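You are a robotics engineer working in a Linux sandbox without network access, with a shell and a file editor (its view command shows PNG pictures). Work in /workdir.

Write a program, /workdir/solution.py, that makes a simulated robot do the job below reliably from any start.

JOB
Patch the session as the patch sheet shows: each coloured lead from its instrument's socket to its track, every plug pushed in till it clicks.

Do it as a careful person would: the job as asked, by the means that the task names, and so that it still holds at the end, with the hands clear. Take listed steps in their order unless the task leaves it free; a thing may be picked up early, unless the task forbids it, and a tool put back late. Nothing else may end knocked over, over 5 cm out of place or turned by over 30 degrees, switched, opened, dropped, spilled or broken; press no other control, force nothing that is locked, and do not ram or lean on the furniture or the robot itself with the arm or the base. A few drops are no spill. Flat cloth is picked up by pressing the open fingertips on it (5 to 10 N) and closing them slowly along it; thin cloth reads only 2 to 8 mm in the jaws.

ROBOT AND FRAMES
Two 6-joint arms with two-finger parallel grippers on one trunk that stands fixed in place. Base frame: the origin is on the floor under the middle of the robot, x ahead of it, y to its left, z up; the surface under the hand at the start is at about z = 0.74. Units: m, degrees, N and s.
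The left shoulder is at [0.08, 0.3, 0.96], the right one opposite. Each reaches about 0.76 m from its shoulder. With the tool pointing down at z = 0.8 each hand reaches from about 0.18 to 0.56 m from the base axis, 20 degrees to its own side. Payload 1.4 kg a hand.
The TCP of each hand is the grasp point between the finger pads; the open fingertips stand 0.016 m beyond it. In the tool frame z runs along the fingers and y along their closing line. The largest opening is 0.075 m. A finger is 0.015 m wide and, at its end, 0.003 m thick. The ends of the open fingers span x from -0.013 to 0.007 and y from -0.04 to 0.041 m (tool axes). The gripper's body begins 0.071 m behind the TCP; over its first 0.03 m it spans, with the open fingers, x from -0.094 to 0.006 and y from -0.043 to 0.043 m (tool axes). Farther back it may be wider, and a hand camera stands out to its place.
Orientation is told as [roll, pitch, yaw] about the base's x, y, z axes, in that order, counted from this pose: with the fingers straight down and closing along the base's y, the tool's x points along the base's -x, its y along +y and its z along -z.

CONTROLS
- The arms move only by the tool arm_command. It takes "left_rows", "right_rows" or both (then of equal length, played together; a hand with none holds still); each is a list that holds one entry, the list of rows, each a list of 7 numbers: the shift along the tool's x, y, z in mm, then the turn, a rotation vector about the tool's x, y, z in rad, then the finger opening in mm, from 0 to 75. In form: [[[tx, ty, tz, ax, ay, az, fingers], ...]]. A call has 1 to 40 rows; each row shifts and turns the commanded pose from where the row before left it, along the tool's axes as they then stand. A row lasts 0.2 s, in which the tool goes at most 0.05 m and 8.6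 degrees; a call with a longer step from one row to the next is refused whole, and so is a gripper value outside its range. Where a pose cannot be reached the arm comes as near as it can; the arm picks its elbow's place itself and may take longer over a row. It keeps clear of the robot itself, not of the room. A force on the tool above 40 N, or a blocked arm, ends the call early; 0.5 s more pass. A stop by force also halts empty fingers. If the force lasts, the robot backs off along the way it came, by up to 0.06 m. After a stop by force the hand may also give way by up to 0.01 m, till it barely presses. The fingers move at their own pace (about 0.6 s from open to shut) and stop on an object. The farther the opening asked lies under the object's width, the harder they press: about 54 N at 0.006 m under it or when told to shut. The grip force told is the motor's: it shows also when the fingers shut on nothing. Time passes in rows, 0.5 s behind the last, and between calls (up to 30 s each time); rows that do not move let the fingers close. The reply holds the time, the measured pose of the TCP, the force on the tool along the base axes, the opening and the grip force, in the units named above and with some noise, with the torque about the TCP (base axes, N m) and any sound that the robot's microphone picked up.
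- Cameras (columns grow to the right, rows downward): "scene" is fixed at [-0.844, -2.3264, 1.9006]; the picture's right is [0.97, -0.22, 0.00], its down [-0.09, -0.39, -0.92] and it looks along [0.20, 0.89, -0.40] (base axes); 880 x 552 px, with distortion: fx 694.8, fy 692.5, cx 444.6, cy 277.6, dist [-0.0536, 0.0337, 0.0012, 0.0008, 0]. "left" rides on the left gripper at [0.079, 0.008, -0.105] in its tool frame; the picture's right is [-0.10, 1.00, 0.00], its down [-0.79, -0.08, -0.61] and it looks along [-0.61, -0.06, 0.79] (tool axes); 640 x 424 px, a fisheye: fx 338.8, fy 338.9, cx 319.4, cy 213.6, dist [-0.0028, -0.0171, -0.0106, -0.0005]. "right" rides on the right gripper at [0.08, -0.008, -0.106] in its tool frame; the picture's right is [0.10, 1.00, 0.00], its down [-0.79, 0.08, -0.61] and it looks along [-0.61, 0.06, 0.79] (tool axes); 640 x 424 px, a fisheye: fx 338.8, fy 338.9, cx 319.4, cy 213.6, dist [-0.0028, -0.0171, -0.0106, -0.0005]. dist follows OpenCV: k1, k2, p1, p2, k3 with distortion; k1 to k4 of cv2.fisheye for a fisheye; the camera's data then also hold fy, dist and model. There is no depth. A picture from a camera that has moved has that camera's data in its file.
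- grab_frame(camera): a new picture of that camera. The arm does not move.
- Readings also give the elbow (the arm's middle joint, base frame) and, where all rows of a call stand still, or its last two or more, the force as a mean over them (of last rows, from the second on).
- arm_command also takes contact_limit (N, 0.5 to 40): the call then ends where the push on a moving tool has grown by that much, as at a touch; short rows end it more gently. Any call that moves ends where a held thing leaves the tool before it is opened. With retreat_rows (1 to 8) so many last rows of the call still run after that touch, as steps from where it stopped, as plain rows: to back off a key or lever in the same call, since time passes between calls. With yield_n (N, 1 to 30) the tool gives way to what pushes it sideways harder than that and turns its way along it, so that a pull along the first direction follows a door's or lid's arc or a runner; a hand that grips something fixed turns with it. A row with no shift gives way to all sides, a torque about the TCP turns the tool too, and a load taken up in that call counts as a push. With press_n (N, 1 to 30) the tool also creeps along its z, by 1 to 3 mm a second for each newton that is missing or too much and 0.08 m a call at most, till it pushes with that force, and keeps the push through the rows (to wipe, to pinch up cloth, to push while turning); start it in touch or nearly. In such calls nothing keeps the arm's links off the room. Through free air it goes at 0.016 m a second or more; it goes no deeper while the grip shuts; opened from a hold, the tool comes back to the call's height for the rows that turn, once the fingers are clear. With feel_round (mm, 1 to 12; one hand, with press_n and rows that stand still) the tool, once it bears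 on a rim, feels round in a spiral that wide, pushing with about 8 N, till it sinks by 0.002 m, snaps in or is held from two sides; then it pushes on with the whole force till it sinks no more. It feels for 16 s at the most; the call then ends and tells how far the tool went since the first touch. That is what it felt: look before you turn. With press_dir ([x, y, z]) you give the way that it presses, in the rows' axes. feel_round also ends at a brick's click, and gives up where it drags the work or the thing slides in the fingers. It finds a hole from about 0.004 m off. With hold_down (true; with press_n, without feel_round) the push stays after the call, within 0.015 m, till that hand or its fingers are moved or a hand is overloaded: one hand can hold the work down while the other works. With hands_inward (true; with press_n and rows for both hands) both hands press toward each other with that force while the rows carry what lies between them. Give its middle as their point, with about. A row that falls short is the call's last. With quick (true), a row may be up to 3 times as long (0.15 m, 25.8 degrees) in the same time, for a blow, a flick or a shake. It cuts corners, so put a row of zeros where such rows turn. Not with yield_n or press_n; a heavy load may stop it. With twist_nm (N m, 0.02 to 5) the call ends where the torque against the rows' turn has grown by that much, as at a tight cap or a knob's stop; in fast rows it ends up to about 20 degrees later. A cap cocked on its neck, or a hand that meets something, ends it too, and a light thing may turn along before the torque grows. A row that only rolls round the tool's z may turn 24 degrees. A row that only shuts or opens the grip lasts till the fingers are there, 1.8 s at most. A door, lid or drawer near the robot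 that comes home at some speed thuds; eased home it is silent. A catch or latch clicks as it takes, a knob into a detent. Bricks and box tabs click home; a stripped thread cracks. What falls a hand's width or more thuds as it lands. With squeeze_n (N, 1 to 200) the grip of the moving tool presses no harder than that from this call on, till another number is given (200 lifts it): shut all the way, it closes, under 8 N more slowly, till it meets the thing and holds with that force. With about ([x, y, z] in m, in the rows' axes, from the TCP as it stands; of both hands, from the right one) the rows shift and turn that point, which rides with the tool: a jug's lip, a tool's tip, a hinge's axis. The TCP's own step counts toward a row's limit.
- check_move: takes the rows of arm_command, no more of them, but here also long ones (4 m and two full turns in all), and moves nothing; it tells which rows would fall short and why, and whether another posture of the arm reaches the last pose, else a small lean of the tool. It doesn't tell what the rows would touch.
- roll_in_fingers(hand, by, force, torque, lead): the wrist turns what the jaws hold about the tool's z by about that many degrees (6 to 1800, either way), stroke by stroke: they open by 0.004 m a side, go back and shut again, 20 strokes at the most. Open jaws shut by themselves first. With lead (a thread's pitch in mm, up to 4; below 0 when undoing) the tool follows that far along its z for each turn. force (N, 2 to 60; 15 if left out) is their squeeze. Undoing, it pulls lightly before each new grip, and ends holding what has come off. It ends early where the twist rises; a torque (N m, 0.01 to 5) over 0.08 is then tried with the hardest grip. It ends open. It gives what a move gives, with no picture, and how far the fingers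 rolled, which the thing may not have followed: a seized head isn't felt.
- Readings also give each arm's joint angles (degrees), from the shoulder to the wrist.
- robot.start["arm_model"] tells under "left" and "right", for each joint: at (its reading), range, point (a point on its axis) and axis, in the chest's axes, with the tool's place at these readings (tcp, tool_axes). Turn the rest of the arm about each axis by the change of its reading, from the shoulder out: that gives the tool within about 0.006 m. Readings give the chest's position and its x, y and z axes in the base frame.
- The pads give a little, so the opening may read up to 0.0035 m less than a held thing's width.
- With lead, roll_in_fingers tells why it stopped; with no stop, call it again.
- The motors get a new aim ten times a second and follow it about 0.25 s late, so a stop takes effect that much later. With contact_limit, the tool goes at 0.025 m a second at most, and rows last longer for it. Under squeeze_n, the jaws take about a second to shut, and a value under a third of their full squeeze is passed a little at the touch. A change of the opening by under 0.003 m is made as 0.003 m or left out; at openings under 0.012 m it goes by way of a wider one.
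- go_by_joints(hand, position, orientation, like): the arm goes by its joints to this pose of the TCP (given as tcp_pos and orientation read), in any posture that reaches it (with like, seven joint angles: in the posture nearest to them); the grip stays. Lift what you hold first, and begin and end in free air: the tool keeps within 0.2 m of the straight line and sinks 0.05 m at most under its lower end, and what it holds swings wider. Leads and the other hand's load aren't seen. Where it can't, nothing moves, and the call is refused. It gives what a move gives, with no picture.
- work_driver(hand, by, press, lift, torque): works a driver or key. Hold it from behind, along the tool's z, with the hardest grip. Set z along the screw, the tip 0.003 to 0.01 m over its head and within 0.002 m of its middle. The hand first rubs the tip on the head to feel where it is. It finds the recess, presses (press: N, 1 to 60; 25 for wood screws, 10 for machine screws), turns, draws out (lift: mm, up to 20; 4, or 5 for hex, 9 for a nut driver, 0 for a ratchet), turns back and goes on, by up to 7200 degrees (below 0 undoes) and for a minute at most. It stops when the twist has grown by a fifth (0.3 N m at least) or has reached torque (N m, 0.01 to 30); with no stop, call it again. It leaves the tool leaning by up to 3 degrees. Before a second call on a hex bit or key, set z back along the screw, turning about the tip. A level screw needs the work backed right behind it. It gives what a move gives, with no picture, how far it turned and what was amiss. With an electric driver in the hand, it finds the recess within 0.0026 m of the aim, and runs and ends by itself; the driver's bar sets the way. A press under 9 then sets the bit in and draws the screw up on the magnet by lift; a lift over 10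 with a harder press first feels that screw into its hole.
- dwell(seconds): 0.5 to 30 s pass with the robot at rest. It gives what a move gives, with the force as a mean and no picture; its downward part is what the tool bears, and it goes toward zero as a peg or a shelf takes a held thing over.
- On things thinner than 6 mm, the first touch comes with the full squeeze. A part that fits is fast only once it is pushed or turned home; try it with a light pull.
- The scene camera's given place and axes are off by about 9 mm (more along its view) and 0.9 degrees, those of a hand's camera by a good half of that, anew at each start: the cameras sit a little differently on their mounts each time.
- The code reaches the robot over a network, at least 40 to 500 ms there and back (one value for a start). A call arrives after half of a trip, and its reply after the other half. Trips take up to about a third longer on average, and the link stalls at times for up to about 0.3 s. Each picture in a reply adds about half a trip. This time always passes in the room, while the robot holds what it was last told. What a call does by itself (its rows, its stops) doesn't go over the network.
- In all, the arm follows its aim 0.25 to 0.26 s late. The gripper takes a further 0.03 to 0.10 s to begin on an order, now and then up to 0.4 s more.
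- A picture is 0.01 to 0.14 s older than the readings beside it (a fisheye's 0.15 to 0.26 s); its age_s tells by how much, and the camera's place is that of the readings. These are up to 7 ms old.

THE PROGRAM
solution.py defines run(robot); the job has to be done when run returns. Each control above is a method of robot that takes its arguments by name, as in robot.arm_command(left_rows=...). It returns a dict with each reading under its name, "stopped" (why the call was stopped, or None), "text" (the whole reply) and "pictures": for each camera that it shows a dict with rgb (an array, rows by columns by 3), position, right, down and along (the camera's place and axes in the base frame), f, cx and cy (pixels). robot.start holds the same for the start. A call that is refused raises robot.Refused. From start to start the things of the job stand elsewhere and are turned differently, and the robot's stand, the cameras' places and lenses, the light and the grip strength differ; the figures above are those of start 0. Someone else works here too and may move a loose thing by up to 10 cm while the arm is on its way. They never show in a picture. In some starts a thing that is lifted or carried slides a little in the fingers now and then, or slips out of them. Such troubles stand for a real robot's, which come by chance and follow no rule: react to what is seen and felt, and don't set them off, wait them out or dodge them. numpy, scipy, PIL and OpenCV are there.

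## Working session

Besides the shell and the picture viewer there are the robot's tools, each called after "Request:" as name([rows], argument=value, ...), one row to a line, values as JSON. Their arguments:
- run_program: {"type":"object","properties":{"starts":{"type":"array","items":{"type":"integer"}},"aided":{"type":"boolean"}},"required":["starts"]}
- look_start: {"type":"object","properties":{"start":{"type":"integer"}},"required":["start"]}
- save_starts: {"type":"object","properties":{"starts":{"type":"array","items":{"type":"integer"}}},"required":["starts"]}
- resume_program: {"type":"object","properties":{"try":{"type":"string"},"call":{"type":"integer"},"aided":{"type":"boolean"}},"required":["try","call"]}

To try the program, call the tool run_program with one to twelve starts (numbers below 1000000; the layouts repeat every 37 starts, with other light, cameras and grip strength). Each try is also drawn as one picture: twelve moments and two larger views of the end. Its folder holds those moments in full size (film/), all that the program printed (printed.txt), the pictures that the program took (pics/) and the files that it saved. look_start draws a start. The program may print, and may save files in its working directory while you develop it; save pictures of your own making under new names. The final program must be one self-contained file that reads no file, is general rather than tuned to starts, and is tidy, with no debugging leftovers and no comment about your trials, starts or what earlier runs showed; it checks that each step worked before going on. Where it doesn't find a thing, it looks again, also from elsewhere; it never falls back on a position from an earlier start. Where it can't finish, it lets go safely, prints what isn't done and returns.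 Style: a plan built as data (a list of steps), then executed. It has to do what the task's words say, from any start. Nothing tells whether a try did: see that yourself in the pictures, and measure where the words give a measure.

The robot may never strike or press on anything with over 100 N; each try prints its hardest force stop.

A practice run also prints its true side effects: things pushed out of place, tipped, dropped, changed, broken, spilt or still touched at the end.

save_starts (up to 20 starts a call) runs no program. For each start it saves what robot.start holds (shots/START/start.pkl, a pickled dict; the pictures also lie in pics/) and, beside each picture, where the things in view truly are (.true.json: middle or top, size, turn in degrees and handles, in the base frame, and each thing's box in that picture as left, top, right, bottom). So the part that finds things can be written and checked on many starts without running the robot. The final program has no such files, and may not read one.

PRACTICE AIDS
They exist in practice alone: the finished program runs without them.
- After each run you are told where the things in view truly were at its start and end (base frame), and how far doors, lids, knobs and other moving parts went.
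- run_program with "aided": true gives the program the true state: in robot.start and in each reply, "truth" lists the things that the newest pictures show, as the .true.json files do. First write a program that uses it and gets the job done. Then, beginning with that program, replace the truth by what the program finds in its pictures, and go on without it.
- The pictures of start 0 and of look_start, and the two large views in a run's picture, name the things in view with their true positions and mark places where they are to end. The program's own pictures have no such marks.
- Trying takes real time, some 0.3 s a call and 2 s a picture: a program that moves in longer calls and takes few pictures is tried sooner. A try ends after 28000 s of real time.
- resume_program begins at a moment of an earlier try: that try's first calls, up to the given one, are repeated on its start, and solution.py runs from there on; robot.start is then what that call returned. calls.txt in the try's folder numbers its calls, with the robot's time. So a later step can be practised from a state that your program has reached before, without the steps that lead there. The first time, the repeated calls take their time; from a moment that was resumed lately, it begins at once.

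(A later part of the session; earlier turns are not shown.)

```bash
cd /workdir && cat src/60_push.py
```

```text
# ---------------------------------------------------------------- pushing a plug home

class Holder:
    """The free hand, which presses the bay down so that it does not slide away from a plug."""

    FORCE = 21.0

    def __init__(self, bench, push, socket):
        self.bench, self.hand, self.push = bench, bench.other(push.hand), push
        self.pose, self.way, self.touching, widest = None, None, False, 0
        for gap, pose, way, route in self.places(SOCKETS[socket, 1]):
            clear = self.clears(route)
            if clear or gap > widest:
                self.pose, self.way, widest = pose, way, gap
            if clear:
                break

    def force(self, newtons):
        return self.hand.pressing(self.pose, np.array([0, 0, -newtons]), FINGERTIP)

    def places(self, y_socket):
        """Poses on the bay's top, with the way to them, that keep off the pusher; the nearest to the socket first."""
        hand, bay, push = self.hand, self.bench.bay, self.push
        keep_off = np.vstack([push.hand.balls(joints) for joints in push.course(14)])
        side = 1 if hand.side == "left" else -1
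        places = [y for y in side * np.linspace(-0.2, 0.2, 21) if side * (y - y_socket) > 0]
        for y, (lean, swing, x) in itertools.product(places, [
                (30, 0, 0.03), (40, 0, 0.03), (50, 0, 0.03), (50, 20, 0.05), (50, 40, 0.06), (65, 30, 0.06),
                (75, 40, 0.06), (75, 55, 0.06)]):
            spot = apply(bay, (x, y, BAY_HEIGHT))
            yaw = hand.bearing(spot) - side * swing
            pose = frame(tool_rotation(lean, yaw), spot) @ shift(*-FINGERTIP)
            way = [shift(*euler(0, 0, yaw) @ (-back, 0, up)) @ pose for back, up in ((0.10, 0.09), (0.01, 0.025))]
            lens = apply(inv(bay) @ pose, hand.mount[:3, 3])
            if lens[2] < (0.118 if abs(lens[1]) < BAY_HALF_WIDTH + 0.05 else 0.06):
                continue
            route = [hand.joints_for(each) for each in (*way, pose)]
            if all(hand.allows(joints) for joints in route):
                route.append(hand.pressing(pose, np.array([0, 0, -15.0]), FINGERTIP))
                gap = min(gap_between(hand.balls(joints), keep_off) for joints in route)
                if gap > 0.012:
                    print("  holder", hand.side, round(y, 2), lean, swing, round(gap, 3))  # dbg
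                    yield gap, pose, way, [*route[:3], hand.pressing(pose, self.down(pose), FINGERTIP)]

    def down(self, pose):
        return np.array([0, 0, -min(self.FORCE, self.hand.hardest(pose, np.array([0, 0, -1.0]), FINGERTIP))])

    def clears(self, route):
        """Asks the robot whether the arms stay apart while this hand comes, holds and goes, and the plug is rocked in."""
        push, pusher = self.push, self.push.hand
        rocked = [aim for pitch, yaw in ((2.5, 2.5), (-2.5, 2.5), (-2.5, -2.5), (2.5, -2.5))
                  for aim in push.course(push.most, pitch, yaw)[::int(np.sign(pitch * yaw))] if pusher.allows(aim, 1.0)]
        pairs = [*itertools.product(route, [pusher.aim]), *itertools.product(route[:1:-1], rocked),
                 *itertools.product(route[2::-1], push.course(0)[-1:])]
        return self.hand.clears([pair[0] for pair in pairs], pusher, [pair[1] for pair in pairs])

    def press(self):
        hand = self.hand
        hand.go(*self.way, opening=0)
        self.touching = True
        hand.go(shift(z=-0.003) @ self.pose, step=0.008, hold=0)
        for newtons in (6, norm(self.down(self.pose))):
            hand.must([self.force(newtons), *hand.tremble(self.force(newtons), 0.4, 4)], step=0.02)
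            off = difference(self.pose, hand.strained())[:3]
            print("  hold", newtons, off * 1000, hand.load[:3])  # dbg
            if norm(off) > 0.02:
                raise Trouble("the free hand did not come to rest on the bay")

    def leave(self):
        hand = self.hand
        if self.touching:
            hand.play([self.force(0)], step=0.025)
            hand.go(*self.way[::-1])
            self.touching = False
        if not hand.resting:
            hand.rest()


class Push:
    """A held plug on its way into a socket."""

    CIRCLE = ((1, 0), (1, 1), (0, 1), (-1, 1), (-1, 0), (-1, -1), (0, -1), (0, 0))
    FEELING = ((0, 0), (0, 1.8), (0, -1.8), (1.8, 0), (-1.8, 0))

    def __init__(self, hand, held, mouth, roll, depth):
        self.hand, self.held, self.mouth, self.roll, self.depth = hand, held, mouth, roll, depth
        self.aside, self.pitch, self.force = np.zeros(2), 0.0, 0.0
        self.clicks = hand.clicks
        self.most = hand.hardest(self.pose(SHAFT), mouth[:3, 0], held[:3, 3])

    @property
    def clicked(self):
        return self.hand.clicks > self.clicks and self.depth > 0.02

    def pose(self, depth, pitch=0.0, yaw=0.0):
        tilt = frame(euler(self.roll, self.pitch + pitch, yaw), (0, *self.aside))
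        return self.mouth @ tilt @ shift(depth - TIP) @ inv(self.held)

    def aim(self, force, lead=0.0, pitch=0.0, yaw=0.0):
        return self.hand.pressing(self.pose(self.depth + lead, pitch, yaw), self.mouth[:3, 0] * force, self.held[:3, 3])

    def course(self, force, pitch=0.0, yaw=0.0):
        """Aims along the whole push, up to some force."""
        left = SHAFT - self.depth
        return [self.aim(share * force, lead, pitch, yaw) for share, lead in ((0, 0), (0, left), (0.5, left), (1, left))]

    def stroke(self, force, lead, wiggle):
        """Presses along the socket while the plug is rocked a little; gives how far it went in."""
        hand, before, self.force = self.hand, self.depth, force
        route = [self.aim(force, lead, wiggle * pitch, wiggle * yaw) for pitch, yaw in self.CIRCLE if wiggle]
        stop = hand.play(route + hand.tremble(self.aim(force, lead), 0.6, 6), step=0.02, hold=1)
        tip = inv(self.mouth) @ hand.strained() @ self.held @ shift(TIP)
        self.depth = tip[0, 3]
        print("   F%2d p%4.1f" % (force, self.pitch), (tip[:3, 3] * 1000).round(1), np.degrees(turn_vector(tip[:3, :3])).round(1), hand.load[:3].round(), "SNAP" * bool(self.clicked))  # dbg
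        if stop and not self.clicked:
            self.force = 0.0
            raise Trouble(f"the push stopped: {stop}")
        if self.depth > 0.008:
            self.pitch += 0.4 * math.degrees(math.asin(tip[2, 0]))
            self.aside[0] += 0.5 * (tip[1, 3] - self.aside[0])
        return self.depth - before

    def enter(self):
        """Feels the tip into the hole; tells whether it went in without a hitch."""
        smooth = True
        for aside in self.FEELING:
            self.aside, self.depth, stalls = np.array(aside) / 1000, -0.005, 0
            self.hand.settle(self.pose(self.depth))
            while stalls < (2 if self.depth < 0.002 else 4):
                gain = self.stroke(2 + stalls * (self.depth > 0.002), 0.004, 0.5 * (stalls > 0))
                stalls = 0 if gain > 0.001 else stalls + 1
                smooth = smooth and not stalls
                if self.depth > 0.0065:
                    return smooth
            self.ease()
        raise Trouble("the plug does not find its socket")

    def drive(self):
        """Presses harder and harder till the plug clicks."""
        force, depths = 4.0, []
        for _ in range(36):
            easy = self.depth < 0.014 and force < 7
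            gain = self.stroke(force, 0.004 if easy else 0.0015, min(1.0 + 0.2 * len(depths), 2.0))
            depths += [self.depth] * (force >= self.most)
            stuck = len(depths) > 4 and depths[-1] - depths[-5] < 0.001
            if self.clicked or stuck or self.depth > SHAFT + 0.008:
                return
            if gain < 0.002:
                force = min(force + 3, self.most)
            if self.depth > 0.014:
                force = max(force, 8.0)

    def ease(self):
        if self.force:
            self.hand.play([self.aim(0), *self.hand.tremble(self.aim(0), 0.6, 4)], step=0.02)
            self.force = 0.0
```

```bash
cd /workdir && cat src/70_patcher.py src/80_plan.py
```

```text
# ---------------------------------------------------------------- patching

@dataclass(frozen=True)
class Step:
    """A plug of one colour is to go into one socket."""
    colour: str
    socket: int

    def __str__(self):
        return f"{self.colour} plug into {'track' if self.socket >= 8 else 'instrument socket'} {self.socket % 8 + 1}"


@dataclass(frozen=True)
class Way:
    """How a hand can put a plug into a socket: its lean, its roll about the plug, and the depth that it starts at."""
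    hand: Hand
    lean: float
    roll: float
    front: float


def must_lift(plug, partner, goal, lying):
    """Whether a lead has to go through the air, because sliding would drag it far or across a lying one."""
    crossed = any(min(plug, goal) < high and low < max(plug, goal) for low, high in lying)
    return crossed or abs(partner - goal) > 0.25


class Patcher:
    """Carries out the steps."""

    TRIES = 12
    FRONTS = (-0.017, -0.012, -0.007)

    def __init__(self, bench):
        self.bench = bench
        self.step, self.barred = None, None
        self.carrier, self.held = None, None

    def do(self, step, troubled=False):
        """Tries a step till it is done, or till nothing more can be tried."""
        bench, chances = self.bench, 2
        self.step, self.barred, bench.misses = step, None, []
        bench.seated.pop(step.socket, None)
        for _ in range(self.TRIES):
            try:
                depth = self.sticking_depth() if troubled else None
                troubled = False
                if depth is None:
                    self.fetch()
                else:
                    self.finish(depth)
            except Trouble as trouble:
                print(f"{step}: {trouble}")
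                troubled, chances = True, chances - isinstance(trouble, Hopeless)
                self.let_go()
                bench.check_bay()
            if step.socket in bench.seated or not chances:
                return

    def inspect(self, steps):
        """Looks along the bay; gives the steps whose plug is not seen fully home."""
        bench, doubtful = self.bench, list(steps)
        for y in (0.13, 0.0, -0.13, 0.065, -0.065, 0.19, -0.19):
            near = [step for step in doubtful if abs(SOCKETS[step.socket, 1] - y) < 0.11]
            view = bench.overhead(-0.02, y) if near else None
            for step in near if view else ():
                spare = 0.003 if step.socket in bench.seated else 0.0
                if (bench.depth_in(step.colour, step.socket, view) or 0) > SHAFT - spare:
                    doubtful.remove(step)
        print("inspect", [str(step) for step in doubtful])  # dbg
        return doubtful

    # Choosing

    @property
    def goal(self):
        return SOCKETS[self.step.socket, 1]

    def before(self, roll, depth):
        """The pose of a plug that is in line with the step's socket, and so deep in it."""
        return self.bench.mouth(self.step.socket) @ frame(euler(roll, 0, 0)) @ shift(depth - TIP)

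    def ways(self, leans, fronts):
        bench, ways = self.bench, []
        hands = (bench.left, bench.right) if self.goal > 0.1 else (bench.right, bench.left)
        for hand, lean in itertools.product(hands, leans):
            for roll, front in itertools.product((0, 12, -12, 20, -20), fronts):
                poses = [self.before(roll, depth) @ inv(grip_on(lean)) for depth in (SHAFT, 0.01, front)]
                if all(bench.room(pose, 19) > 0.002 and hand.reaches(pose) for pose in poses):
                    ways.append(Way(hand, lean, roll, front))
                    break
        if not ways:
            raise Hopeless("no hand gets at the socket")
        return [way for way in ways if way.hand is not self.barred] or ways

    def opening_for(self, hand, plug, grip, crowded=False):
        """How wide the fingers may be open to come down on a plug, or None if the hand cannot take it so."""
        pose = plug @ inv(grip)
        if not (hand.reaches(pose, 6) and hand.reaches(shift(z=0.04) @ pose, 6)):
            return None
        others = [] if crowded else self.bench.loose_plugs(but=plug)
        for opening in (22,) if crowded else (34, 28, 22):
            if all(self.bench.room(shift(z=z) @ pose, opening, others) > 0.002 for z in np.arange(0, 0.1, 0.015)):
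                return opening
        return None

    def haul(self, plug, goal):
        """How the lead gets to a place along the bay by one plug: the cost, and where its other plug is to land."""
        bench, colour = self.bench, self.step.colour
        y = bench.along(plug)
        cost = 0.1 * bench.misses_at(plug) ** 2
        partners = [other for other in bench.loose[colour] if other is not plug]
        lying = [(bench.along(other),) * 2 for c in TINTS if c != colour for other in bench.loose[c]]
        if bench.wanted(colour) == 1 or (partners and not must_lift(y, bench.along(partners[0]), goal, lying)):
            return cost + 0.2 * abs(y - goal) + 0.3 * any(abs(bench.along(p) - goal) < 0.025 for p in partners), None
        side = np.sign((inv(plug) @ partners[0])[1, 3]) if partners else 1
        for extra, sides in ((0.1, (side,)), (0.4, (-side,))):
            lane = free_lane(goal, bench.spans(colour), sides)
            if lane is not None:
                return cost + extra, lane
        return cost + 0.6, goal - 0.045 * np.sign(goal)

    def resting_places(self):
        """Poses on the mat before the bay where a plug may be laid, each with its cost."""
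        bench, colour = self.bench, self.step.colour
        anchors = [bench.along(plug) for plug in bench.seated_plugs(colour)]
        spans = bench.spans(colour) + [(y, y) for y in anchors]
        for y in np.arange(-0.26, 0.241, 0.01):
            if all(abs(y - anchor) < 0.17 for anchor in anchors):
                cost = 0.3 * abs(y - self.goal) + 15 * max(0.04 - room_at(y, spans), 0) + 3 * max(abs(y) - 0.21, 0)
                for front, yaw in itertools.product(self.FRONTS, (0, 20, -20, 40, -40, 60, -60, 80, -80)):
                    yield cost + front + 0.0005 * abs(yaw), bench.bay @ placed(front - TIP, y, BARREL_RADIUS, yaw)

    def tow_path(self, hand, plug, grip, goal):
        """Poses that draw a plug along the mat, off the panel and a little toward a place along the bay; or None."""
        bench = self.bench
        x, y, z = apply(inv(bench.bay), plug[:3, 3])
        for back, aside in itertools.product(np.linspace(np.clip(x + 0.095, 0, 0.05), 0, 5), (0.035, 0)):
            moves = [(-back, share * aside * np.sign(goal - y), min(BARREL_RADIUS - z, 0) + 0.002) for share in (0, 0.5, 1)]
            path = [shift(*bench.bay[:3, :3] @ move) @ plug @ inv(grip) for move in moves]
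            if back + aside > 0.012 and all(hand.reaches(pose) and bench.room(pose, 14) > 0.002 for pose in path):
                return path
        return None

    # Getting a plug to its socket

    def fetch(self):
        """Takes a loose plug to its socket and pushes it in, or else lays it where that can be done next."""
        bench = self.bench
        views = bench.find(self.step.colour)
        ways = self.ways((40, 36, 32, 28), self.FRONTS)
        plug = min(bench.loose[self.step.colour], key=lambda plug: self.haul(plug, self.goal)[0])
        for way in ways if bench.lifts_freely(plug) else ():
            opening = self.opening_for(way.hand, plug, grip_on(way.lean))
            if opening:
                break
        else:
            return self.rearrange(ways, views)
        lane = self.haul(plug, self.goal)[1]
        print(self.step, way.hand.side, way.lean, way.roll, way.front, "opening", opening, "lane", lane, fmt(plug))  # dbg
        if not self.pick(way.hand, plug, grip_on(way.lean), opening, views):
            return self.lay_aside()
        self.carry(self.before(way.roll, way.front), lane)
        return self.insert(way, way.front)

    def rearrange(self, ways, views):
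        """Moves a plug that cannot be taken the right way to where it can."""
        for wanted, crowded in itertools.product(([way for way in ways if way.lean > 35], ways), (False, True)):
            for hand, plug, grip, opening, place, lane in self.removals(wanted, crowded):
                print(self.step, "rearrange", hand.side, fmt(plug), "to", fmt(place), "lane", lane)  # dbg
                self.pick(hand, plug, grip, opening, views)
                return self.lay(place, lane)
        return self.tow_out(self.bench.along(min(self.resting_places(), key=lambda item: item[0])[1]), views)

    def removals(self, ways, crowded):
        """How a plug can be lifted and laid where one of some ways can take it from; the handiest first."""
        bench, loose = self.bench, self.bench.loose[self.step.colour]
        grips = [grip_on(lean, back, roll) for roll in (0, 15, -15) for back in (False, True) for lean in (35, 20, 5)]
        places, options = list(self.resting_places()), []
        for plug, hand in itertools.product(filter(bench.lifts_freely, loose), (bench.right, bench.left)):
            openings = [(grip, self.opening_for(hand, plug, grip, crowded)) for grip in grips]
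            openings = [(grip, opening) for grip, opening in openings if opening]
            haul = functools.lru_cache(maxsize=None)(functools.partial(self.haul, plug))
            for cost, place in places if openings else ():
                extra, lane = haul(round(bench.along(place), 4))
                stays = [(bench.along(other),) * 2 for other in loose if other is not plug and lane is None]
                extra += 15 * max(0.04 - room_at(bench.along(place), stays), 0)
                options.append((cost + extra, plug, hand, openings, place, lane))
        for _, plug, hand, openings, place, lane in sorted(options, key=lambda option: option[0])[:1500]:
            for grip, opening in openings if any(w.hand.reaches(place @ inv(grip_on(w.lean)), 8) for w in ways) else ():
                poses = [shift(z=z) @ place @ inv(grip) for z in (0, 0.03, 0.06)]
                if all(hand.reaches(pose) and bench.room(pose, 24) > 0.002 for pose in poses):
                    yield hand, plug, grip, opening, place, lane

    def tow_out(self, goal, views):
        """Draws a plug that cannot be lifted into the open, by its barrel, its tail or its cord."""
        bench = self.bench
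        plugs = sorted(bench.loose[self.step.colour], key=bench.misses_at)
        for plug, behind, crowded, lean, backward, hand in itertools.product(
                plugs, (0, 0.014, 0.028, 0.042), (False, True), (20, 35, 45, 5), (False, True), (bench.right, bench.left)):
            grip = grip_on(lean, backward, 0, behind)
            opening = self.opening_for(hand, plug, grip, crowded)
            if opening and self.tow_path(hand, plug, grip, goal):
                print(self.step, "tow", hand.side, lean, backward, behind, opening, fmt(plug), round(goal, 3))  # dbg
                self.grasp(hand, plug, grip, opening, views)
                return self.tow(hand, grip, goal)
        raise Hopeless("no hand gets at the plug")

    def tow(self, hand, grip, goal):
        path = self.tow_path(hand, hand.pose @ grip, grip, goal)
        if path:
            hand.tug(path, 1)
        self.release(hand)

    def grasp(self, hand, plug, grip, opening, views):
        """Closes the fingers on a lying plug; gives its exact pose."""
        bench, colour = self.bench, self.step.colour
        above = bench.sight_from_above(hand, colour, plug, views)
        bench.use(hand).travel(shift(z=0.035) @ plug @ inv(grip), opening)
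        exact = bench.examine(hand, colour, plug, above)
        pose, sunk = placed(*exact[:3, 3], heading(exact)) @ inv(grip), max(BARREL_RADIUS - exact[2, 3], 0)
        hand.settle(shift(z=0.010 + sunk) @ pose)
        hand.lower(shift(z=-0.0007) @ pose, 0.0042 + sunk)
        hand.shut()
        hand.recall_aim()
        return exact

    def pick(self, hand, plug, grip, opening, views):
        """Takes a plug by its barrel; tells whether it lay level, so that its pose in the fingers is known well."""
        bench, colour = self.bench, self.step.colour
        exact = self.grasp(hand, plug, grip, opening, views)
        print("  picked", hand.width, (inv(hand.pose) @ exact - grip)[:3, 3] * 1000)  # dbg
        bench.misses.append(plug[:3, 3])
        self.take_up(hand, exact)
        bench.misses.pop()
        bench.loose[colour] = [other for other in bench.loose[colour] if other is not plug]
        return abs(exact[2, 0]) < 0.05

    def take_up(self, hand, plug):
        """Notes a plug's pose in the fingers, which have centred it between them."""
        if not 0.011 < hand.width < 0.0155:
            self.release(hand)
            raise Trouble("the fingers did not close on the plug's barrel")
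        held = inv(hand.pose) @ plug
        axis = held[:3, 0] * (1, 0, 1) / norm(held[[0, 2], 0])
        side = np.cross(held[:3, 2], axis)
        side /= norm(side)
        self.carrier = hand
        self.held = frame(np.array([axis, side, np.cross(axis, side)]).T, held[:3, 3] * (1, 0, 1))

    def release(self, hand, away=(0, 0, 0.04), opening=24):
        self.carrier = None
        hand.fingers(opening)
        hand.withdraw(away)

    def move(self, way, step=0.02, wary=False):
        """Leads the held plug through some poses and checks that it is still there; a wary hand minds any pull."""
        hand, poses = self.carrier, [pose @ inv(self.held) for pose in way]
        try:
            caught = not hand.tug(poses, 99) if wary else hand.go(*poses, step=step)
        finally:
            if hand.width < 0.01:
                self.bench.loose[self.step.colour].append(hand.pose @ self.held)
                self.carrier = None
        if self.carrier is None:
            raise Trouble("the plug slipped out of the fingers")
        if caught:
            if (hand.pose @ self.held)[2, 3] < 0.02:
                self.tow(hand, self.held, self.bench.along(way[-1]))
            raise Trouble("the plug is caught in another lead")

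    def carry(self, goal, lane=None):
        """Takes the held plug to a pose; given a lane, the whole lead goes by air and its other plug lands there."""
        bench, colour = self.bench, self.step.colour
        start, end = inv(bench.bay) @ self.carrier.pose @ self.held, inv(bench.bay) @ goal
        (x, y, z), (end_x, end_y, end_z) = start[:3, 3], end[:3, 3]
        seated = [(bench.along(plug),) * 2 for plug in bench.seated_plugs()]
        wary = z < 0.02 and room_at(y, seated) < 0.04
        lifted = shift(z=max(0.034 - z, 0)) @ start
        if lane is None:
            sense, way = np.sign(end_y - y), [lifted, shift(min(end_x - x, 0)) @ lifted]
            places = [apply(inv(bench.bay), plug[:3, 3]) for plug in bench.seated_plugs() + bench.loose_plugs()]
            between = [p for p in places if -0.02 < sense * (p[1] - y) < abs(end_y - y) + 0.01]
            height = max([end_z, lifted[2, 3]] + [p[2] + 0.035 for p in between])
            free = max(min([sense * (p[1] - y) - 0.04 for p in between], default=0.6 * abs(end_y - y)), 0)
            share = free / max(abs(end_y - y), 1e-3)
            turned = heading(start) + share * wrapped(heading(end) - heading(start))
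            way += [placed(way[-1][0, 3] + share * (end_x - way[-1][0, 3]), y + sense * free, height, turned),
                    shift(z=height - end_z) @ end, end]
            return self.move([bench.bay @ pose for pose in way], wary=wary)
        over = np.mean([y] + [bench.along(plug) for plug in bench.loose[colour]])
        rise = [lifted, shift(z=max(0.11 - z, 0)) @ start] + [
            placed(-0.05, over, up, heading(start) * share, pitch)
            for up, pitch, share in ((0.14, 0, 1), (0.22, -20, 0.6), (0.32, -40, 0.3), (0.45, -45, 0))]
        touchdown = placed(-0.03, lane, 0, heading(end) / 2)
        fall = [touchdown @ placed(ahead, share * (end_y - lane), up, 0, pitch) for ahead, up, pitch, share in
                ((-0.02, 0.45, -45, 0), (0.05, 0.39, -45, 0), (0.05, 0.32, -45, 0), (0.02, 0.25, -35, 0.2),
                 (-0.02, 0.18, -20, 0.6))] + [shift(z=0.115 - end_z) @ end, end]
        if wary:
            self.move([bench.bay @ pose for pose in rise[:4]], wary=True)
        bench.loose[colour] = [bench.bay @ touchdown @ shift(-TIP, 0, BARREL_RADIUS)]
        return self.move([bench.bay @ pose for pose in rise[4 * wary:] + fall], 0.016)

    def landing(self, place):
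        """Where the held plug is let go above a place on the mat, so that the fingertips stay off the mat."""
        lowest = apply(place @ inv(self.held), hand_points(14))[:, 2].min()
        return shift(z=0.002 + max(-lowest, 0)) @ place

    def lay(self, place, lane=None):
        self.carry(shift(z=0.012) @ self.landing(place), lane)
        self.carrier.lower(self.landing(place) @ inv(self.held), 0.007)
        self.release(self.carrier)
        self.bench.loose[self.step.colour].append(place)

    def lay_aside(self):
        """Lays the held plug on the nearest free part of the mat."""
        bench, hand = self.bench, self.carrier
        own = [(bench.along(plug),) * 2 for plug in bench.loose[self.step.colour]]
        here = bench.along(hand.pose)

        def cost(item):
            y = bench.along(item[1])
            return item[0] + abs(y - here) + 15 * max(0.04 - room_at(y, own), 0)

        for _, place in sorted(self.resting_places(), key=cost):
            poses = [shift(z=z) @ place @ inv(self.held) for z in (0, 0.02, 0.04, 0.06)]
            if all(hand.reaches(pose) and bench.room(pose, 24) > 0.002 for pose in poses):
                return self.lay(place)
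        raise Trouble("there is no room to lay the plug down")

    def let_go(self):
        """Puts down whatever is held and takes both hands away."""
        if self.carrier is not None:
            with contextlib.suppress(Trouble):
                self.lay_aside()
        if self.carrier is not None:
            hand = self.carrier
            plug = hand.pose @ self.held
            pose = self.landing(shift(z=BARREL_RADIUS - plug[2, 3]) @ plug) @ inv(self.held)
            with contextlib.suppress(Trouble):
                if hand.tug([shift(z=0.02) @ pose], 1):
                    hand.lower(pose, 0.016)
            self.carrier = None
            hand.fingers(26)
        for hand in sorted((self.bench.left, self.bench.right), key=lambda hand: -hand.pose[2, 3]):
            with contextlib.suppress(Trouble):
                hand.rest()

    # Pushing it home

    def mouth_seen(self, hand, check_grip=False):
        """The socket's pose in a new picture, which also shows whether the held plug has slid in the fingers."""
        bench = self.bench
        view = bench.picture(hand)
        print("  bay", view.sees_bay, view.bay[:3, 3] * 1000, np.degrees(turn_vector(view.bay[:3, :3])), getattr(view, "marks", 0))  # dbg
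        slide = slide_of(view, view.tool @ self.held) if check_grip else np.zeros(3)
        if abs(slide[0]) > 0.0035 or abs(slide[2]) > 0.0012:
            self.held = self.held @ shift(*slide)
            raise Trouble("the plug has slid in the fingers")
        if not view.sees_bay and len(bench.panel.matches(view, inv(view.pose) @ bench.bay, 0.005)[0]) < 3:
            raise Trouble("the bay is not where it was")
        return bench.mouth(self.step.socket, view.bay)

    def insert(self, way, depth):
        """Pushes the held plug home from some depth while the other hand holds the bay."""
        bench, hand, outside = self.bench, way.hand, depth < 0
        push = Push(hand, self.held, self.mouth_seen(hand, outside), way.roll, depth)
        holder, failure = Holder(bench, push, self.step.socket), None
        try:
            if holder.pose is None:
                self.barred = hand
                raise Trouble("the free hand cannot hold the bay")
            holder.press()
            push.mouth = self.mouth_seen(hand, outside)
            if outside and not push.enter():
                self.mouth_seen(hand, True)
            push.drive()
        except Trouble as trouble:
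            failure = trouble
        if push.clicked or (failure is None and depth > SHAFT - 0.0015):
            bench.seated[self.step.socket] = self.step.colour
        push.ease()
        if push.depth > 0.012 or hand.width < 0.01:
            self.carrier = None
            hand.fingers(21)
        with contextlib.suppress(Trouble):
            if self.carrier is not None:
                hand.go(push.pose(way.front), step=0.006)
        holder.leave()
        if self.carrier is None:
            hand.withdraw(push.mouth[:3, :3] @ euler(way.roll, 0, 0) @ (-0.012, 0, 0.05))
        if self.step.socket not in bench.seated:
            raise failure or Trouble("the plug did not click")

    def sticking_depth(self):
        """How deep a plug sticks in the step's socket already, or None."""
        for aside in (0.02, -0.03):
            view = self.bench.overhead(-0.02, self.goal + aside)
            depth = self.bench.depth_in(self.step.colour, self.step.socket, view) if view else None
            if depth is not None:
                return depth
        return None

    def finish(self, depth):
        """Takes hold anew of a plug that sticks in its socket, and pushes it home."""
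        way = self.ways((50, 45, 40, 36), [depth])[0]
        hand, grip = self.bench.use(way.hand), grip_on(way.lean) @ shift(z=0.003)
        above = shift(*self.bench.bay[:3, :3] @ euler(way.roll, 0, 0) @ (-0.005, 0, 0.035))
        hand.travel(above @ self.before(way.roll, depth) @ inv(grip), 24)
        plug = self.mouth_seen(hand) @ frame(euler(way.roll, 0, 0)) @ shift(depth - TIP)
        hand.go(plug @ inv(grip), step=0.008)
        hand.settle(plug @ inv(grip))
        hand.shut()
        self.take_up(hand, plug)
        self.insert(way, depth)


# ---------------------------------------------------------------- the plan

def plan_patch(sheet, lying):
    """The steps, lead by lead, in the order that leaves the fingers the most room."""
    def sockets_span(colour):
        return tuple(sorted(SOCKETS[list(sheet[colour]), 1]))

    def burden(colour, done):
        track = SOCKETS[sheet[colour][1], 1]
        waiting = [lying[c] for c in sheet if c != colour and c not in done]
        beside = sum(abs(SOCKETS[sheet[c][0], 1] - track) < 0.03 for c in done)
        covered = sum(any(room_at(y, [sockets_span(colour)]) < 0.035 for y in span) for span in waiting)
        cost = (0, 1, 100)[beside] + 20 * covered
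        if must_lift(*sorted(lying[colour], key=lambda y: abs(y - track)), track, waiting):
            lane = free_lane(track, waiting + [sockets_span(c) for c in done])
            cost += 3 if lane is not None else 15
        return cost

    @functools.lru_cache(maxsize=None)
    def best(done):
        options = [(burden(c, done) + best(done | {c})[0], (c, *best(done | {c})[1])) for c in sheet if c not in done]
        return min(options, key=lambda option: option[0], default=(0, ()))

    return [Step(colour, socket) for colour in best(frozenset())[1] for socket in sheet[colour][::-1]]


def run(robot):
    robot = Spy(robot)  # dbg
    bench = Bench(robot)
    patcher = Patcher(bench)
    undone = None
    try:
        bench.study()
        sheet = read_sheet(bench)
        bench.overview()
        lying = {}
        for colour in sheet:
            if len(bench.loose[colour]) < 2:
                with contextlib.suppress(Hopeless):
                    bench.find(colour)
            places = [bench.along(plug) for plug in bench.loose[colour]] or [math.inf]
            lying[colour] = (min(places), max(places))
        plan = plan_patch(sheet, lying)
        print("plan", [(s.colour, s.socket) for s in plan])  # dbg
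        plan = plan[:STEPS]  # dbg
        undone = plan
        for attempt in range(3):
            for step in undone:
                patcher.do(step, troubled=attempt > 0)
            undone = patcher.inspect(plan)
            if not undone:
                break
    except Trouble as trouble:
        print("Giving up:", trouble)
    finally:  # dbg
        dump(bench)  # dbg
    patcher.let_go()
    if undone is None:
        print("Not done: nothing is patched.")
    for step in undone or ():
        print("Not done:", step)
```

```bash
cd /workdir && cat src/50_bench.py src/55_sheet.py
```

```text
# ---------------------------------------------------------------- getting to know the workplace

class Bench:
    """Both hands, and what their cameras show of the bay and the leads."""

    # Tool poses: x, y, z, lean and yaw in the base frame to look for the bay; with roll, in its frame, to survey it.
    SEARCH = [(0.31, -0.22, 0.97, 28, 0), (0.30, -0.10, 0.97, 35, 10), (0.33, -0.32, 0.95, 25, -10),
              (0.40, -0.20, 0.98, 25, 0), (0.33, 0.0, 0.97, 35, 20), (0.30, -0.42, 0.97, 35, -10)]
    SURVEY = {"right": [(-0.10, 0.0, 0.17, 30, 0, 0), (-0.09, 0.15, 0.13, 25, -25, 0), (-0.08, 0.12, 0.08, 36, 0, -15),
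                        (-0.12, 0.0, 0.12, 15, 0, 0), (-0.09, -0.02, 0.10, 45, 40, 0), (-0.08, -0.10, 0.08, 36, 0, 15),
                        (-0.09, -0.15, 0.13, 35, 25, 0), (-0.08, -0.14, 0.09, 28, -15, -15),
                        (-0.12, 0.0, 0.14, -5, 0, 0)],
              "left": [(-0.12, 0.20, 0.19, 25, -30, 0), (-0.09, 0.15, 0.13, 35, -25, 0), (-0.08, 0.15, 0.09, 36, 0, -10),
                       (-0.10, 0.18, 0.12, 20, -50, 0), (-0.08, 0.23, 0.10, 35, -45, 15),
                       (-0.10, 0.10, 0.10, 30, -20, -20), (-0.08, 0.14, 0.11, 48, -35, 0),
                       (-0.13, 0.17, 0.13, 5, -15, 0)]}

    def __init__(self, robot):
        self.left, self.right = Hand(robot, "left"), Hand(robot, "right")
        self.panel = Panel()
        self.bay = np.eye(4)
        self.seated = {}
        self.loose = {colour: [] for colour in TINTS}
        self.misses = []

    def other(self, hand):
        return self.left if hand is self.right else self.right

    def use(self, hand):
        self.other(hand).rest()
        return hand

    def mouth(self, socket, bay=None):
        return (self.bay if bay is None else bay) @ shift(*SOCKETS[socket])

    def along(self, plug):
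        """A plug's y in the bay's frame."""
        return (inv(self.bay) @ plug)[1, 3]

    def seated_plugs(self, colour=None):
        return [self.mouth(socket) @ shift(SHAFT - TIP) for socket, c in self.seated.items() if colour in (None, c)]

    def loose_plugs(self, but=None):
        plugs = [plug for plugs in self.loose.values() for plug in plugs]
        return [plug for plug in plugs if but is None or norm(plug[:3, 3] - but[:3, 3]) > 0.009]

    def spans(self, but):
        """The stretches along the bay that the other leads take up."""
        leads = [[self.along(plug) for plug in self.loose[c] + self.seated_plugs(c)] for c in TINTS if c != but]
        return [(min(places), max(places)) for places in leads if places]

    def lifts_freely(self, plug):
        """Whether a lying plug can go straight up without meeting a seated one."""
        points = apply(plug, np.outer(np.arange(-TAIL, TIP, 0.005), (1, 0, 0)))
        swept = np.vstack([points + (0, 0, z) for z in np.arange(0, 0.08, 0.008)])
        return all(gap_to_plug(swept, seated).min() > 0.006 for seated in self.seated_plugs())

    def room(self, pose, opening, plugs=()):
        """How far the hand at a pose is from the bay, from the seated plugs and from any others."""
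        points = apply(pose, hand_points(opening))
        near = [plug for plug in [*self.seated_plugs(), *plugs] if norm(plug[:3, 3] - pose[:3, 3]) < 0.2]
        return min([gap_to_bay(points, self.bay).min()] + [gap_to_plug(points, plug).min() for plug in near])

    # The bay

    def study(self):
        """Finds the bay and learns from it how far each arm's readings are from the truth."""
        for _ in range(3):
            self.panel, self.bay = Panel(), np.eye(4)
            self.find_bay()
            if not self.survey(self.right):
                continue
            self.panel.learn(self.right.sightings)
            if self.survey(self.left) and self.front_view().sees_bay and norm(self.bay[:2, 3]) < 0.006:
                return
        raise Trouble("the patch bay cannot be measured")

    def find_bay(self):
        hand = self.use(self.right)
        for x, y, z, lean, yaw in self.SEARCH:
            hand.travel(hand.footing(hand.flaws) @ frame(tool_rotation(lean, yaw), (x, y, z)))
            view = hand.look()
            view.pose = view.read
            bay = self.panel.search(view)
            if bay is not None:
                for each in (self.left, self.right):
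                    each.stand = inv(placed(*bay[:2, 3], MAT_HEIGHT, heading(bay)))
                    each.flaws[:4], each.sightings = 0, []
                self.sight(hand, view, bay)
                return
        raise Trouble("the patch bay is not in sight")

    def sight(self, hand, view, bay):
        self.panel.survey(view, bay)
        hand.sightings.append(view)
        return hand.calibrate()

    def survey(self, hand):
        """Looks at the bay from many sides; tells whether the pictures agree with each other."""
        self.use(hand)
        misfits = []
        for x, y, z, lean, yaw, roll in self.SURVEY[hand.side]:
            pose = frame(tool_rotation(lean, yaw, roll), (x, y, z))
            if not hand.reaches(pose):
                continue
            hand.go(pose, opening=75 if lean <= 20 else 40)
            view = hand.look()
            bay = self.panel.track(view, self.bay, 0.014, 1) if hand.sightings else None
            if bay is None:
                view.pose = view.read
                bay = self.panel.search(view)
            if bay is not None:
                misfits = self.sight(hand, view, bay)
        print(hand.side, np.round(misfits, 1), (hand.flaws / hand.FLAW_SIZES).round(1), len(hand.fingertips))  # dbg
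        if len(misfits) < 3 or max(misfits) > 20:
            return False
        x, y = np.meshgrid(np.arange(-0.12, -0.02, 0.01), np.arange(-0.2, 0.2, 0.01))
        colours = []
        for view in hand.sightings:
            hand.place(view)
            pixels = view.project(np.stack([x, y, 0 * x], -1))
            colours += list(sample(view.rgb, pixels)[view.inside(pixels)])
        colours = np.array(colours, float)
        hand.mat = np.median(colours[colours.sum(1) > np.median(colours.sum(1))], 0)
        return True

    def picture(self, hand):
        """A new picture; the bay's pose follows it if it shows the panel."""
        view = hand.look()
        self.note_bay(view, self.panel.track(view, self.bay, 0.012))
        return view

    def note_bay(self, view, bay):
        view.sees_bay = bay is not None
        if view.sees_bay:
            self.bay = placed(*bay[:2, 3], 0, heading(bay))
        view.bay = bay if view.sees_bay else self.bay

    def front_view(self, y=0.0):
        hand = self.use(self.right)
        hand.travel(self.bay @ frame(tool_rotation(30), (-0.09, y, 0.17)), opening=75)
        return self.picture(hand)

    def check_bay(self):
        """Makes sure of where the bay stands."""
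        for y in (0.0, -0.1, 0.1):
            view = self.front_view(y)
            if not view.sees_bay:
                self.note_bay(view, self.panel.regain(view, self.bay))
            if view.sees_bay:
                return
        raise Trouble("the patch bay is not in sight")

    # The leads

    def overhead(self, x, y, hands=None):
        """A picture from above of a place in the bay's frame, or None if no hand gets there."""
        place = apply(self.bay, (x, y, 0))
        hands = sorted(hands or (self.right, self.left), key=lambda h: abs(h.bearing(place)) - 25 * (not h.resting))
        for lean, hand, turned in itertools.product((8, 18, 28), hands, (False, True)):
            rotation = tool_rotation(lean, hand.bearing(place) if turned else heading(self.bay))
            pose = frame(rotation, place - rotation @ (hand.mount[:3, 3] + 0.29 * np.array([-0.34, 0, 0.94])))
            if hand.reaches(pose) and self.room(pose, 0) > 0.015:
                self.use(hand).travel(pose, opening=0)
                return self.picture(hand)
        return None

    def tinted(self, view, colour):
        """Where a picture has a lead's colour, leaving out its seated plugs."""
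        image = likeness(view.rgb, view.mat, colour)
        for plug in self.seated_plugs(colour):
            for point in apply(plug, np.outer(np.arange(-0.016, 0.02, 0.004), (1, 0, 0))):
                radius = 0.009 * view.focal[0] / norm(point - view.pose[:3, 3])
                cv2.circle(image, tuple(int(round(c)) for c in view.project(point)), int(radius + 1), 0, -1)
        return image

    def wanted(self, colour):
        return 2 - len(self.seated_plugs(colour))

    def note_plugs(self, view, colour):
        """Adds the plugs of a colour that lie in a picture to those known."""
        seen = [plug for _, plug in self.plugs_in(view, colour)][:self.wanted(colour)]
        self.loose[colour] = distinct(seen + self.loose[colour])[:self.wanted(colour)]

    def plugs_in(self, view, colour):
        found = lying_plugs(view, self.tinted(view, colour))
        return [(score - 0.06 * self.misses_at(plug), plug) for score, plug in found]

    def misses_at(self, plug):
        """How often the fingers have been after a plug at this place in vain."""
        return sum(norm(plug[:3, 3] - place) < 0.015 for place in self.misses)

    def overview(self):
        for y in (0.38, 0.2, 0.02, -0.14, -0.33):
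            view = self.overhead(-0.05, y)
            for colour in TINTS if view else ():
                self.note_plugs(view, colour)
        print("overview", {c: [fmt(p) for p in plugs] for c, plugs in self.loose.items()})  # dbg

    def find(self, colour):
        """Looks afresh for a lead's loose plugs, first where they were; gives the pictures taken."""
        known = self.loose[colour] or self.seated_plugs(colour)
        x, y, _ = apply(inv(self.bay), np.mean([plug[:3, 3] for plug in known], 0)) if known else (0, 0, 0)
        x = min(x, 0.0 if abs(y) > BAY_HALF_WIDTH else -0.06)
        sweep = [(ahead, side) for ahead in (-0.07, -0.16, 0.05) for side in np.arange(-0.48, 0.5, 0.12)
                 if ahead < 0 or abs(side) > BAY_HALF_WIDTH]
        spots = [(x, y), (x - 0.03, y + 0.09), (x - 0.03, y - 0.09)]
        spots += sorted(sweep, key=lambda spot: math.hypot(3 * (spot[0] + 0.07), spot[1] - y))
        found, views = [], []
        for spot in spots:
            view = self.overhead(*spot)
            if view is None:
                continue
            views.append(view)
            for other in TINTS if len(views) == 1 else ():
                if self.wanted(other) and other != colour:
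                    self.note_plugs(view, other)
            found = sorted(found + self.plugs_in(view, colour), key=lambda item: -item[0])
            sure = distinct([plug for score, plug in found if score > (0.48 if len(views) < 3 else 0.35)])
            self.loose[colour] = sure[:self.wanted(colour)]
            if len(sure) >= (self.wanted(colour) if len(views) < 5 else 1):
                break
        print("  found", colour, len(views), [fmt(p) for p in self.loose[colour]], [round(float(s), 2) for s, _ in found])  # dbg
        if not views or not self.loose[colour]:
            raise Hopeless(f"no loose {colour} plug is in sight")
        return views

    def sight_from_above(self, hand, colour, plug, views):
        """The best overhead picture of a plug with its tinted image, by a given hand if that can be."""
        def clearest(views):
            sights = [(view, self.tinted(view, colour)) for view in views]
            return max(sights, key=lambda sight: outline_score(*sight, plug[None, :3, 3], plug[None, :3, 0], 0.002)[0])

        sight = clearest(views)
        if sight[0].side != hand.side:
            view = self.overhead(*apply(inv(self.bay), plug[:3, 3])[:2], [hand])
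            sight = clearest([view]) if view else sight
        return sight

    def examine(self, hand, colour, plug, above):
        """A plug's exact pose, from a close picture; the sight from above tells whether it lies flat on the mat."""
        view = self.picture(hand)
        margin = (0.075 if above[0].side == hand.side else 0.2, 0.0, 1.0)[self.misses_at(plug) % 3]
        pose = locate_plug((view, self.tinted(view, colour)), above, plug, margin)
        if pose is None:
            self.misses.append(plug[:3, 3])
            raise Trouble(f"the {colour} plug is not where it was")
        return pose

    def depth_in(self, colour, socket, view):
        """How deep a plug of some colour is in a socket, or None if the picture shows none there."""
        mouth = self.mouth(socket, view.bay)
        guess = [*apply(mouth, (0.022 - TIP, 0, 0)), math.radians(heading(mouth)), 0]
        fit, score = fit_plug([(view, likeness(view.rgb, view.mat, colour))], guess, [0.006, 0.001, 0.0006, 0.02, 0.02])
        depth = apply(inv(mouth), fit[:3])[0] + TIP
        print("  depth_in", colour, socket, view.sees_bay, round(score, 2), round(depth * 1000, 1))  # dbg
        return depth if score > 0.25 and depth > 0.006 else None


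# ---------------------------------------------------------------- reading the patch sheet

def runs(mask, gap):
    """The (start, end) of each stretch of true values, with gaps up to the given length bridged."""
    places = np.nonzero(mask)[0]
    parts = np.split(places, np.nonzero(np.diff(places) > gap)[0] + 1)
    return [(part[0], part[-1] + 1) for part in parts if len(part)]


def lettering(grey, size):
    """The dark writing in a cut-out, trimmed and stretched to a (width, height), with a margin."""
    grey = cv2.resize(grey.astype(np.float32), None, fx=3, fy=3, interpolation=cv2.INTER_CUBIC)
    paper, darkest = np.percentile(grey, (75, 3))
    ink = ramp(-grey, -paper, 1e-3 - darkest).astype(np.float32)
    rows = max(runs(ink.max(1) > 0.6, 1), key=lambda run: run[1] - run[0], default=(0, len(ink)))
    columns = np.nonzero(ink[slice(*rows)].max(0) > 0.55)[0]
    columns = (columns[0], columns[-1] + 1) if len(columns) else (0, ink.shape[1])
    ink[:max(rows[0] - 4, 0)] = ink[rows[1] + 4:] = ink[[0, -1]] = 0
    grid = [low - 0.5 + (np.arange(-3, count + 3) + 0.5) * (high - low) / count
            for (low, high), count in zip((columns, rows), size)]
    return cv2.GaussianBlur(sample(ink, np.stack(np.meshgrid(*grid), -1)), (0, 0), 1.0)


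def resemblance(cut, label):
    """How alike two pieces of lettering are, if one may be stretched a little."""
    height, width = cut.shape
    sizes = itertools.product(range(width - 2, width + 3), range(height - 2, height + 3))
    return max(cv2.matchTemplate(cv2.resize(cut, size), label[2:-2, 2:-2], cv2.TM_CCOEFF_NORMED).max() for size in sizes)


def assigned(scores):
    """For each row of scores, a label of its own; None unless that is also the best one for the row."""
    rows, numbers = linear_sum_assignment(-scores)
    print("  match", numbers, scores[rows, numbers].round(2).tolist(), np.sort(scores)[:, -2].round(2).tolist())  # dbg
    return numbers if (numbers == scores.argmax(1)).all() else None


class Sheet:
    """The patch sheet in one picture: rows of a colour swatch, its name, an instrument and a track."""

    WORD, DIGIT = (72, 18), (16, 22)
    PITCH = 30  # pixels from row to row in a flattened strip
    TILT = 20.0

    def __init__(self, view, bay):
        self.view, self.facing = view, heading(bay)
        self.ahead = apply(bay, (0.14, 0, 0.13))

    def swatches(self):
        """The middle of the first coloured swatch, the step from row to row and the number of the last one."""
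        span = np.arange(0.34, -0.34, -0.001)
        y, z = np.meshgrid(span, span[140:-180])
        plane = apply(placed(*self.ahead, self.facing, self.TILT), np.stack([0 * y, y, z], -1))
        pixels = self.view.project(plane)
        rgb = cv2.GaussianBlur(sample(self.view.rgb, pixels), (0, 0), 1.0).astype(np.float32)
        paper = cv2.dilate(cv2.blur(rgb, (3, 3)), np.ones((31, 55), np.uint8))
        ratio = (rgb + 8) / (paper + 8)
        vivid = (np.ptp(ratio, axis=2) > 0.24) & (np.ptp(paper, axis=2) < 0.35 * paper.max(2)) & self.view.inside(pixels)
        vivid = cv2.morphologyEx(np.uint8(vivid), cv2.MORPH_OPEN, np.ones((4, 4), np.uint8))
        _, _, boxes, middles = cv2.connectedComponentsWithStats(vivid)
        width, height, area = boxes[:, 2:].T
        good = (height > 5) & (height < 26) & (width > 0.8 * height) & (width < 2.6 * height) & (area > 0.65 * width * height)
        middles, height, best = middles[good], height[good], ([], [])
        for first, second in itertools.permutations(range(len(middles)), 2):
            step = middles[second] - middles[first]
            if 1.1 * height[first] < step[1] < 2.4 * height[first] and abs(step[0]) < 0.5 * step[1]:
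                rows = np.round((middles - middles[first]) @ step / (step @ step))
                near = (norm(middles - middles[first] - rows[:, None] * step, axis=1) < 0.3 * step[1]) & (abs(rows) < 8)
                if near.sum() > len(best[0]):
                    best = rows[near] - rows[near].min(), middles[near]
        if len(set(best[0])) < 5:
            return None
        rows, places = best[0], sample(plane.astype(np.float32), best[1])
        return np.polyfit(rows, places, 2), int(rows.max())

    def strip(self, image, curve, row, yaw):
        """A row of the sheet, flattened, from its swatch to the right."""
        middle, down = np.array([row * row, row, 1]) @ curve, np.array([2 * row, 1, 0]) @ curve
        right = euler(0, 0, self.facing + yaw) @ (0, -norm(down), 0)
        u, v = np.meshgrid(np.arange(-self.PITCH, 16 * self.PITCH), np.arange(self.PITCH) - (self.PITCH - 1) / 2)
        return sample(image, self.view.project(middle + (u[..., None] * right + v[..., None] * down) / self.PITCH))

    def words(self, strip):
        """The cut-outs of a row's instrument and of its track's number, and where the track stands; or None."""
        paper = cv2.dilate(np.percentile(strip, 90, axis=0)[None], np.ones((1, self.PITCH), np.uint8))[0]
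        darkness = 1 - strip[5:-5].min(0) / np.maximum(paper, 1)
        inked = darkness > 0.5 * np.percentile(darkness[2 * self.PITCH:4 * self.PITCH], 90)
        inked[:2 * self.PITCH] = True
        groups = runs(inked, int(0.5 * self.PITCH))
        if len(groups) < 3:
            return None
        (start, end), (first, last) = groups[1:3]
        letters = runs(inked[first:last], 1)
        gaps = [(b[0] - a[1], first + (a[1] + b[0]) // 2) for a, b in zip(letters, letters[1:])]
        if not gaps:
            return None
        number = strip[:, max(gaps)[1]:last + 4]
        return lettering(strip[:, start - 4:end + 4], self.WORD), lettering(number, self.DIGIT), (first, last)

    def colour(self, strip):
        """The name of the colour of a row's swatch, or None where there is none."""
        middle = self.PITCH // 2
        swatch = strip[middle - 5:middle + 5, self.PITCH - 10:self.PITCH + 10].reshape(-1, 3)
        hue, strength, light = tint(swatch, np.percentile(strip[:, 2 * self.PITCH:6 * self.PITCH], 75, axis=(0, 1)))
        if np.median(strength) < 0.25:
            return "white" if np.percentile(light, 10) > 0.9 else None
        hue = np.angle(np.exp(1j * np.radians(hue)).mean(), deg=True)
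        return min((c for c in TINTS if c != "white"), key=lambda c: abs(wrapped(hue - np.mean(TINTS[c][:2]))))

    def rows(self):
        """The colour, the instrument's lettering and the number's lettering of each row that is in sight."""
        found = self.swatches()
        if found is None:
            return []
        curve, last = found

        def lined_up(yaw):
            strips = [self.strip(self.view.grey, curve, row, yaw)[:, :11 * self.PITCH] for row in range(last + 1)]
            return np.mean(strips, (0, 2)).std()

        yaw = max(range(-44, 45, 4), key=lined_up)
        yaw = max(np.arange(yaw - 3, yaw + 3.1, 0.5), key=lined_up)
        rows = [(self.colour(self.strip(self.view.rgb, curve, row, yaw)),
                 self.words(self.strip(self.view.grey, curve, row, yaw))) for row in range(-1, last + 2)]
        rows = [(colour, *words) for colour, words in rows if colour and words]
        usual = np.median([row[3] for row in rows] or [(0, 0)], 0)
        print("  sheet", yaw, last, [row[0] for row in rows])  # dbg
        self.debug = curve, last, yaw  # dbg
        return [row[:3] for row in rows if np.abs(row[3] - usual).max() < self.PITCH]


def bay_labels(panel, views):
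    """The name over each upper socket and the number under each lower one."""
    cuts = [panel.usual_look(views, socket + (0, 0, LABEL_OFFSET), 48, 14) for socket in UPPER]
    cuts += [panel.usual_look(views, socket - (0, 0, LABEL_OFFSET - 0.0003), 14, 16) for socket in LOWER]
    if any(cut is None for cut in cuts):
        raise Trouble("the bay's labels cannot be read")
    return [lettering(cut, Sheet.WORD if k < 8 else Sheet.DIGIT) for k, cut in enumerate(cuts)]


def sheet_views(bench):
    hand = bench.use(bench.right)
    stands = ((-0.06, 0.0, 0.27, 56, 0), (-0.04, -0.05, 0.24, 47, 42), (-0.07, 0.0, 0.25, 59, 0),
              (-0.04, 0.03, 0.24, 47, -36), (-0.03, 0.0, 0.27, 53, 0), (-0.08, 0.0, 0.30, 52, 12))
    for aside, (x, y, z, lean, yaw) in itertools.product((0, 0.07, -0.07), stands):
        pose = bench.bay @ frame(tool_rotation(lean, yaw), (x, y + aside, z))
        if hand.reaches(pose):
            hand.go(pose, opening=0)
            yield hand.look()


def read_sheet(bench):
    """For each colour, its instrument's socket and its track's, once every row has been read three times."""
    labels = bay_labels(bench.panel, bench.right.sightings + bench.left.sightings)
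    readings = {colour: [] for colour in TINTS}
    for view in sheet_views(bench):
        for colour, word, digit in Sheet(view, bench.bay).rows():
            scores = np.array([resemblance(word if k < 8 else digit, label) for k, label in enumerate(labels)], float)
            second, best = np.sort(scores[8:])[-2:]
            if scores[:8].max() > 0.6 and best > max(0.75, second + 0.02):
                readings[colour].append(scores)
        if min(len(scores) for scores in readings.values()) >= 3:
            scores = np.array([np.mean(readings[colour], 0) for colour in TINTS])
            instruments, tracks = assigned(scores[:, :8]), assigned(scores[:, 8:])
            if instruments is not None and tracks is not None:
                return {colour: (int(a), 8 + int(b)) for colour, a, b in zip(TINTS, instruments, tracks)}
    raise Trouble("the patch sheet cannot be read")
```

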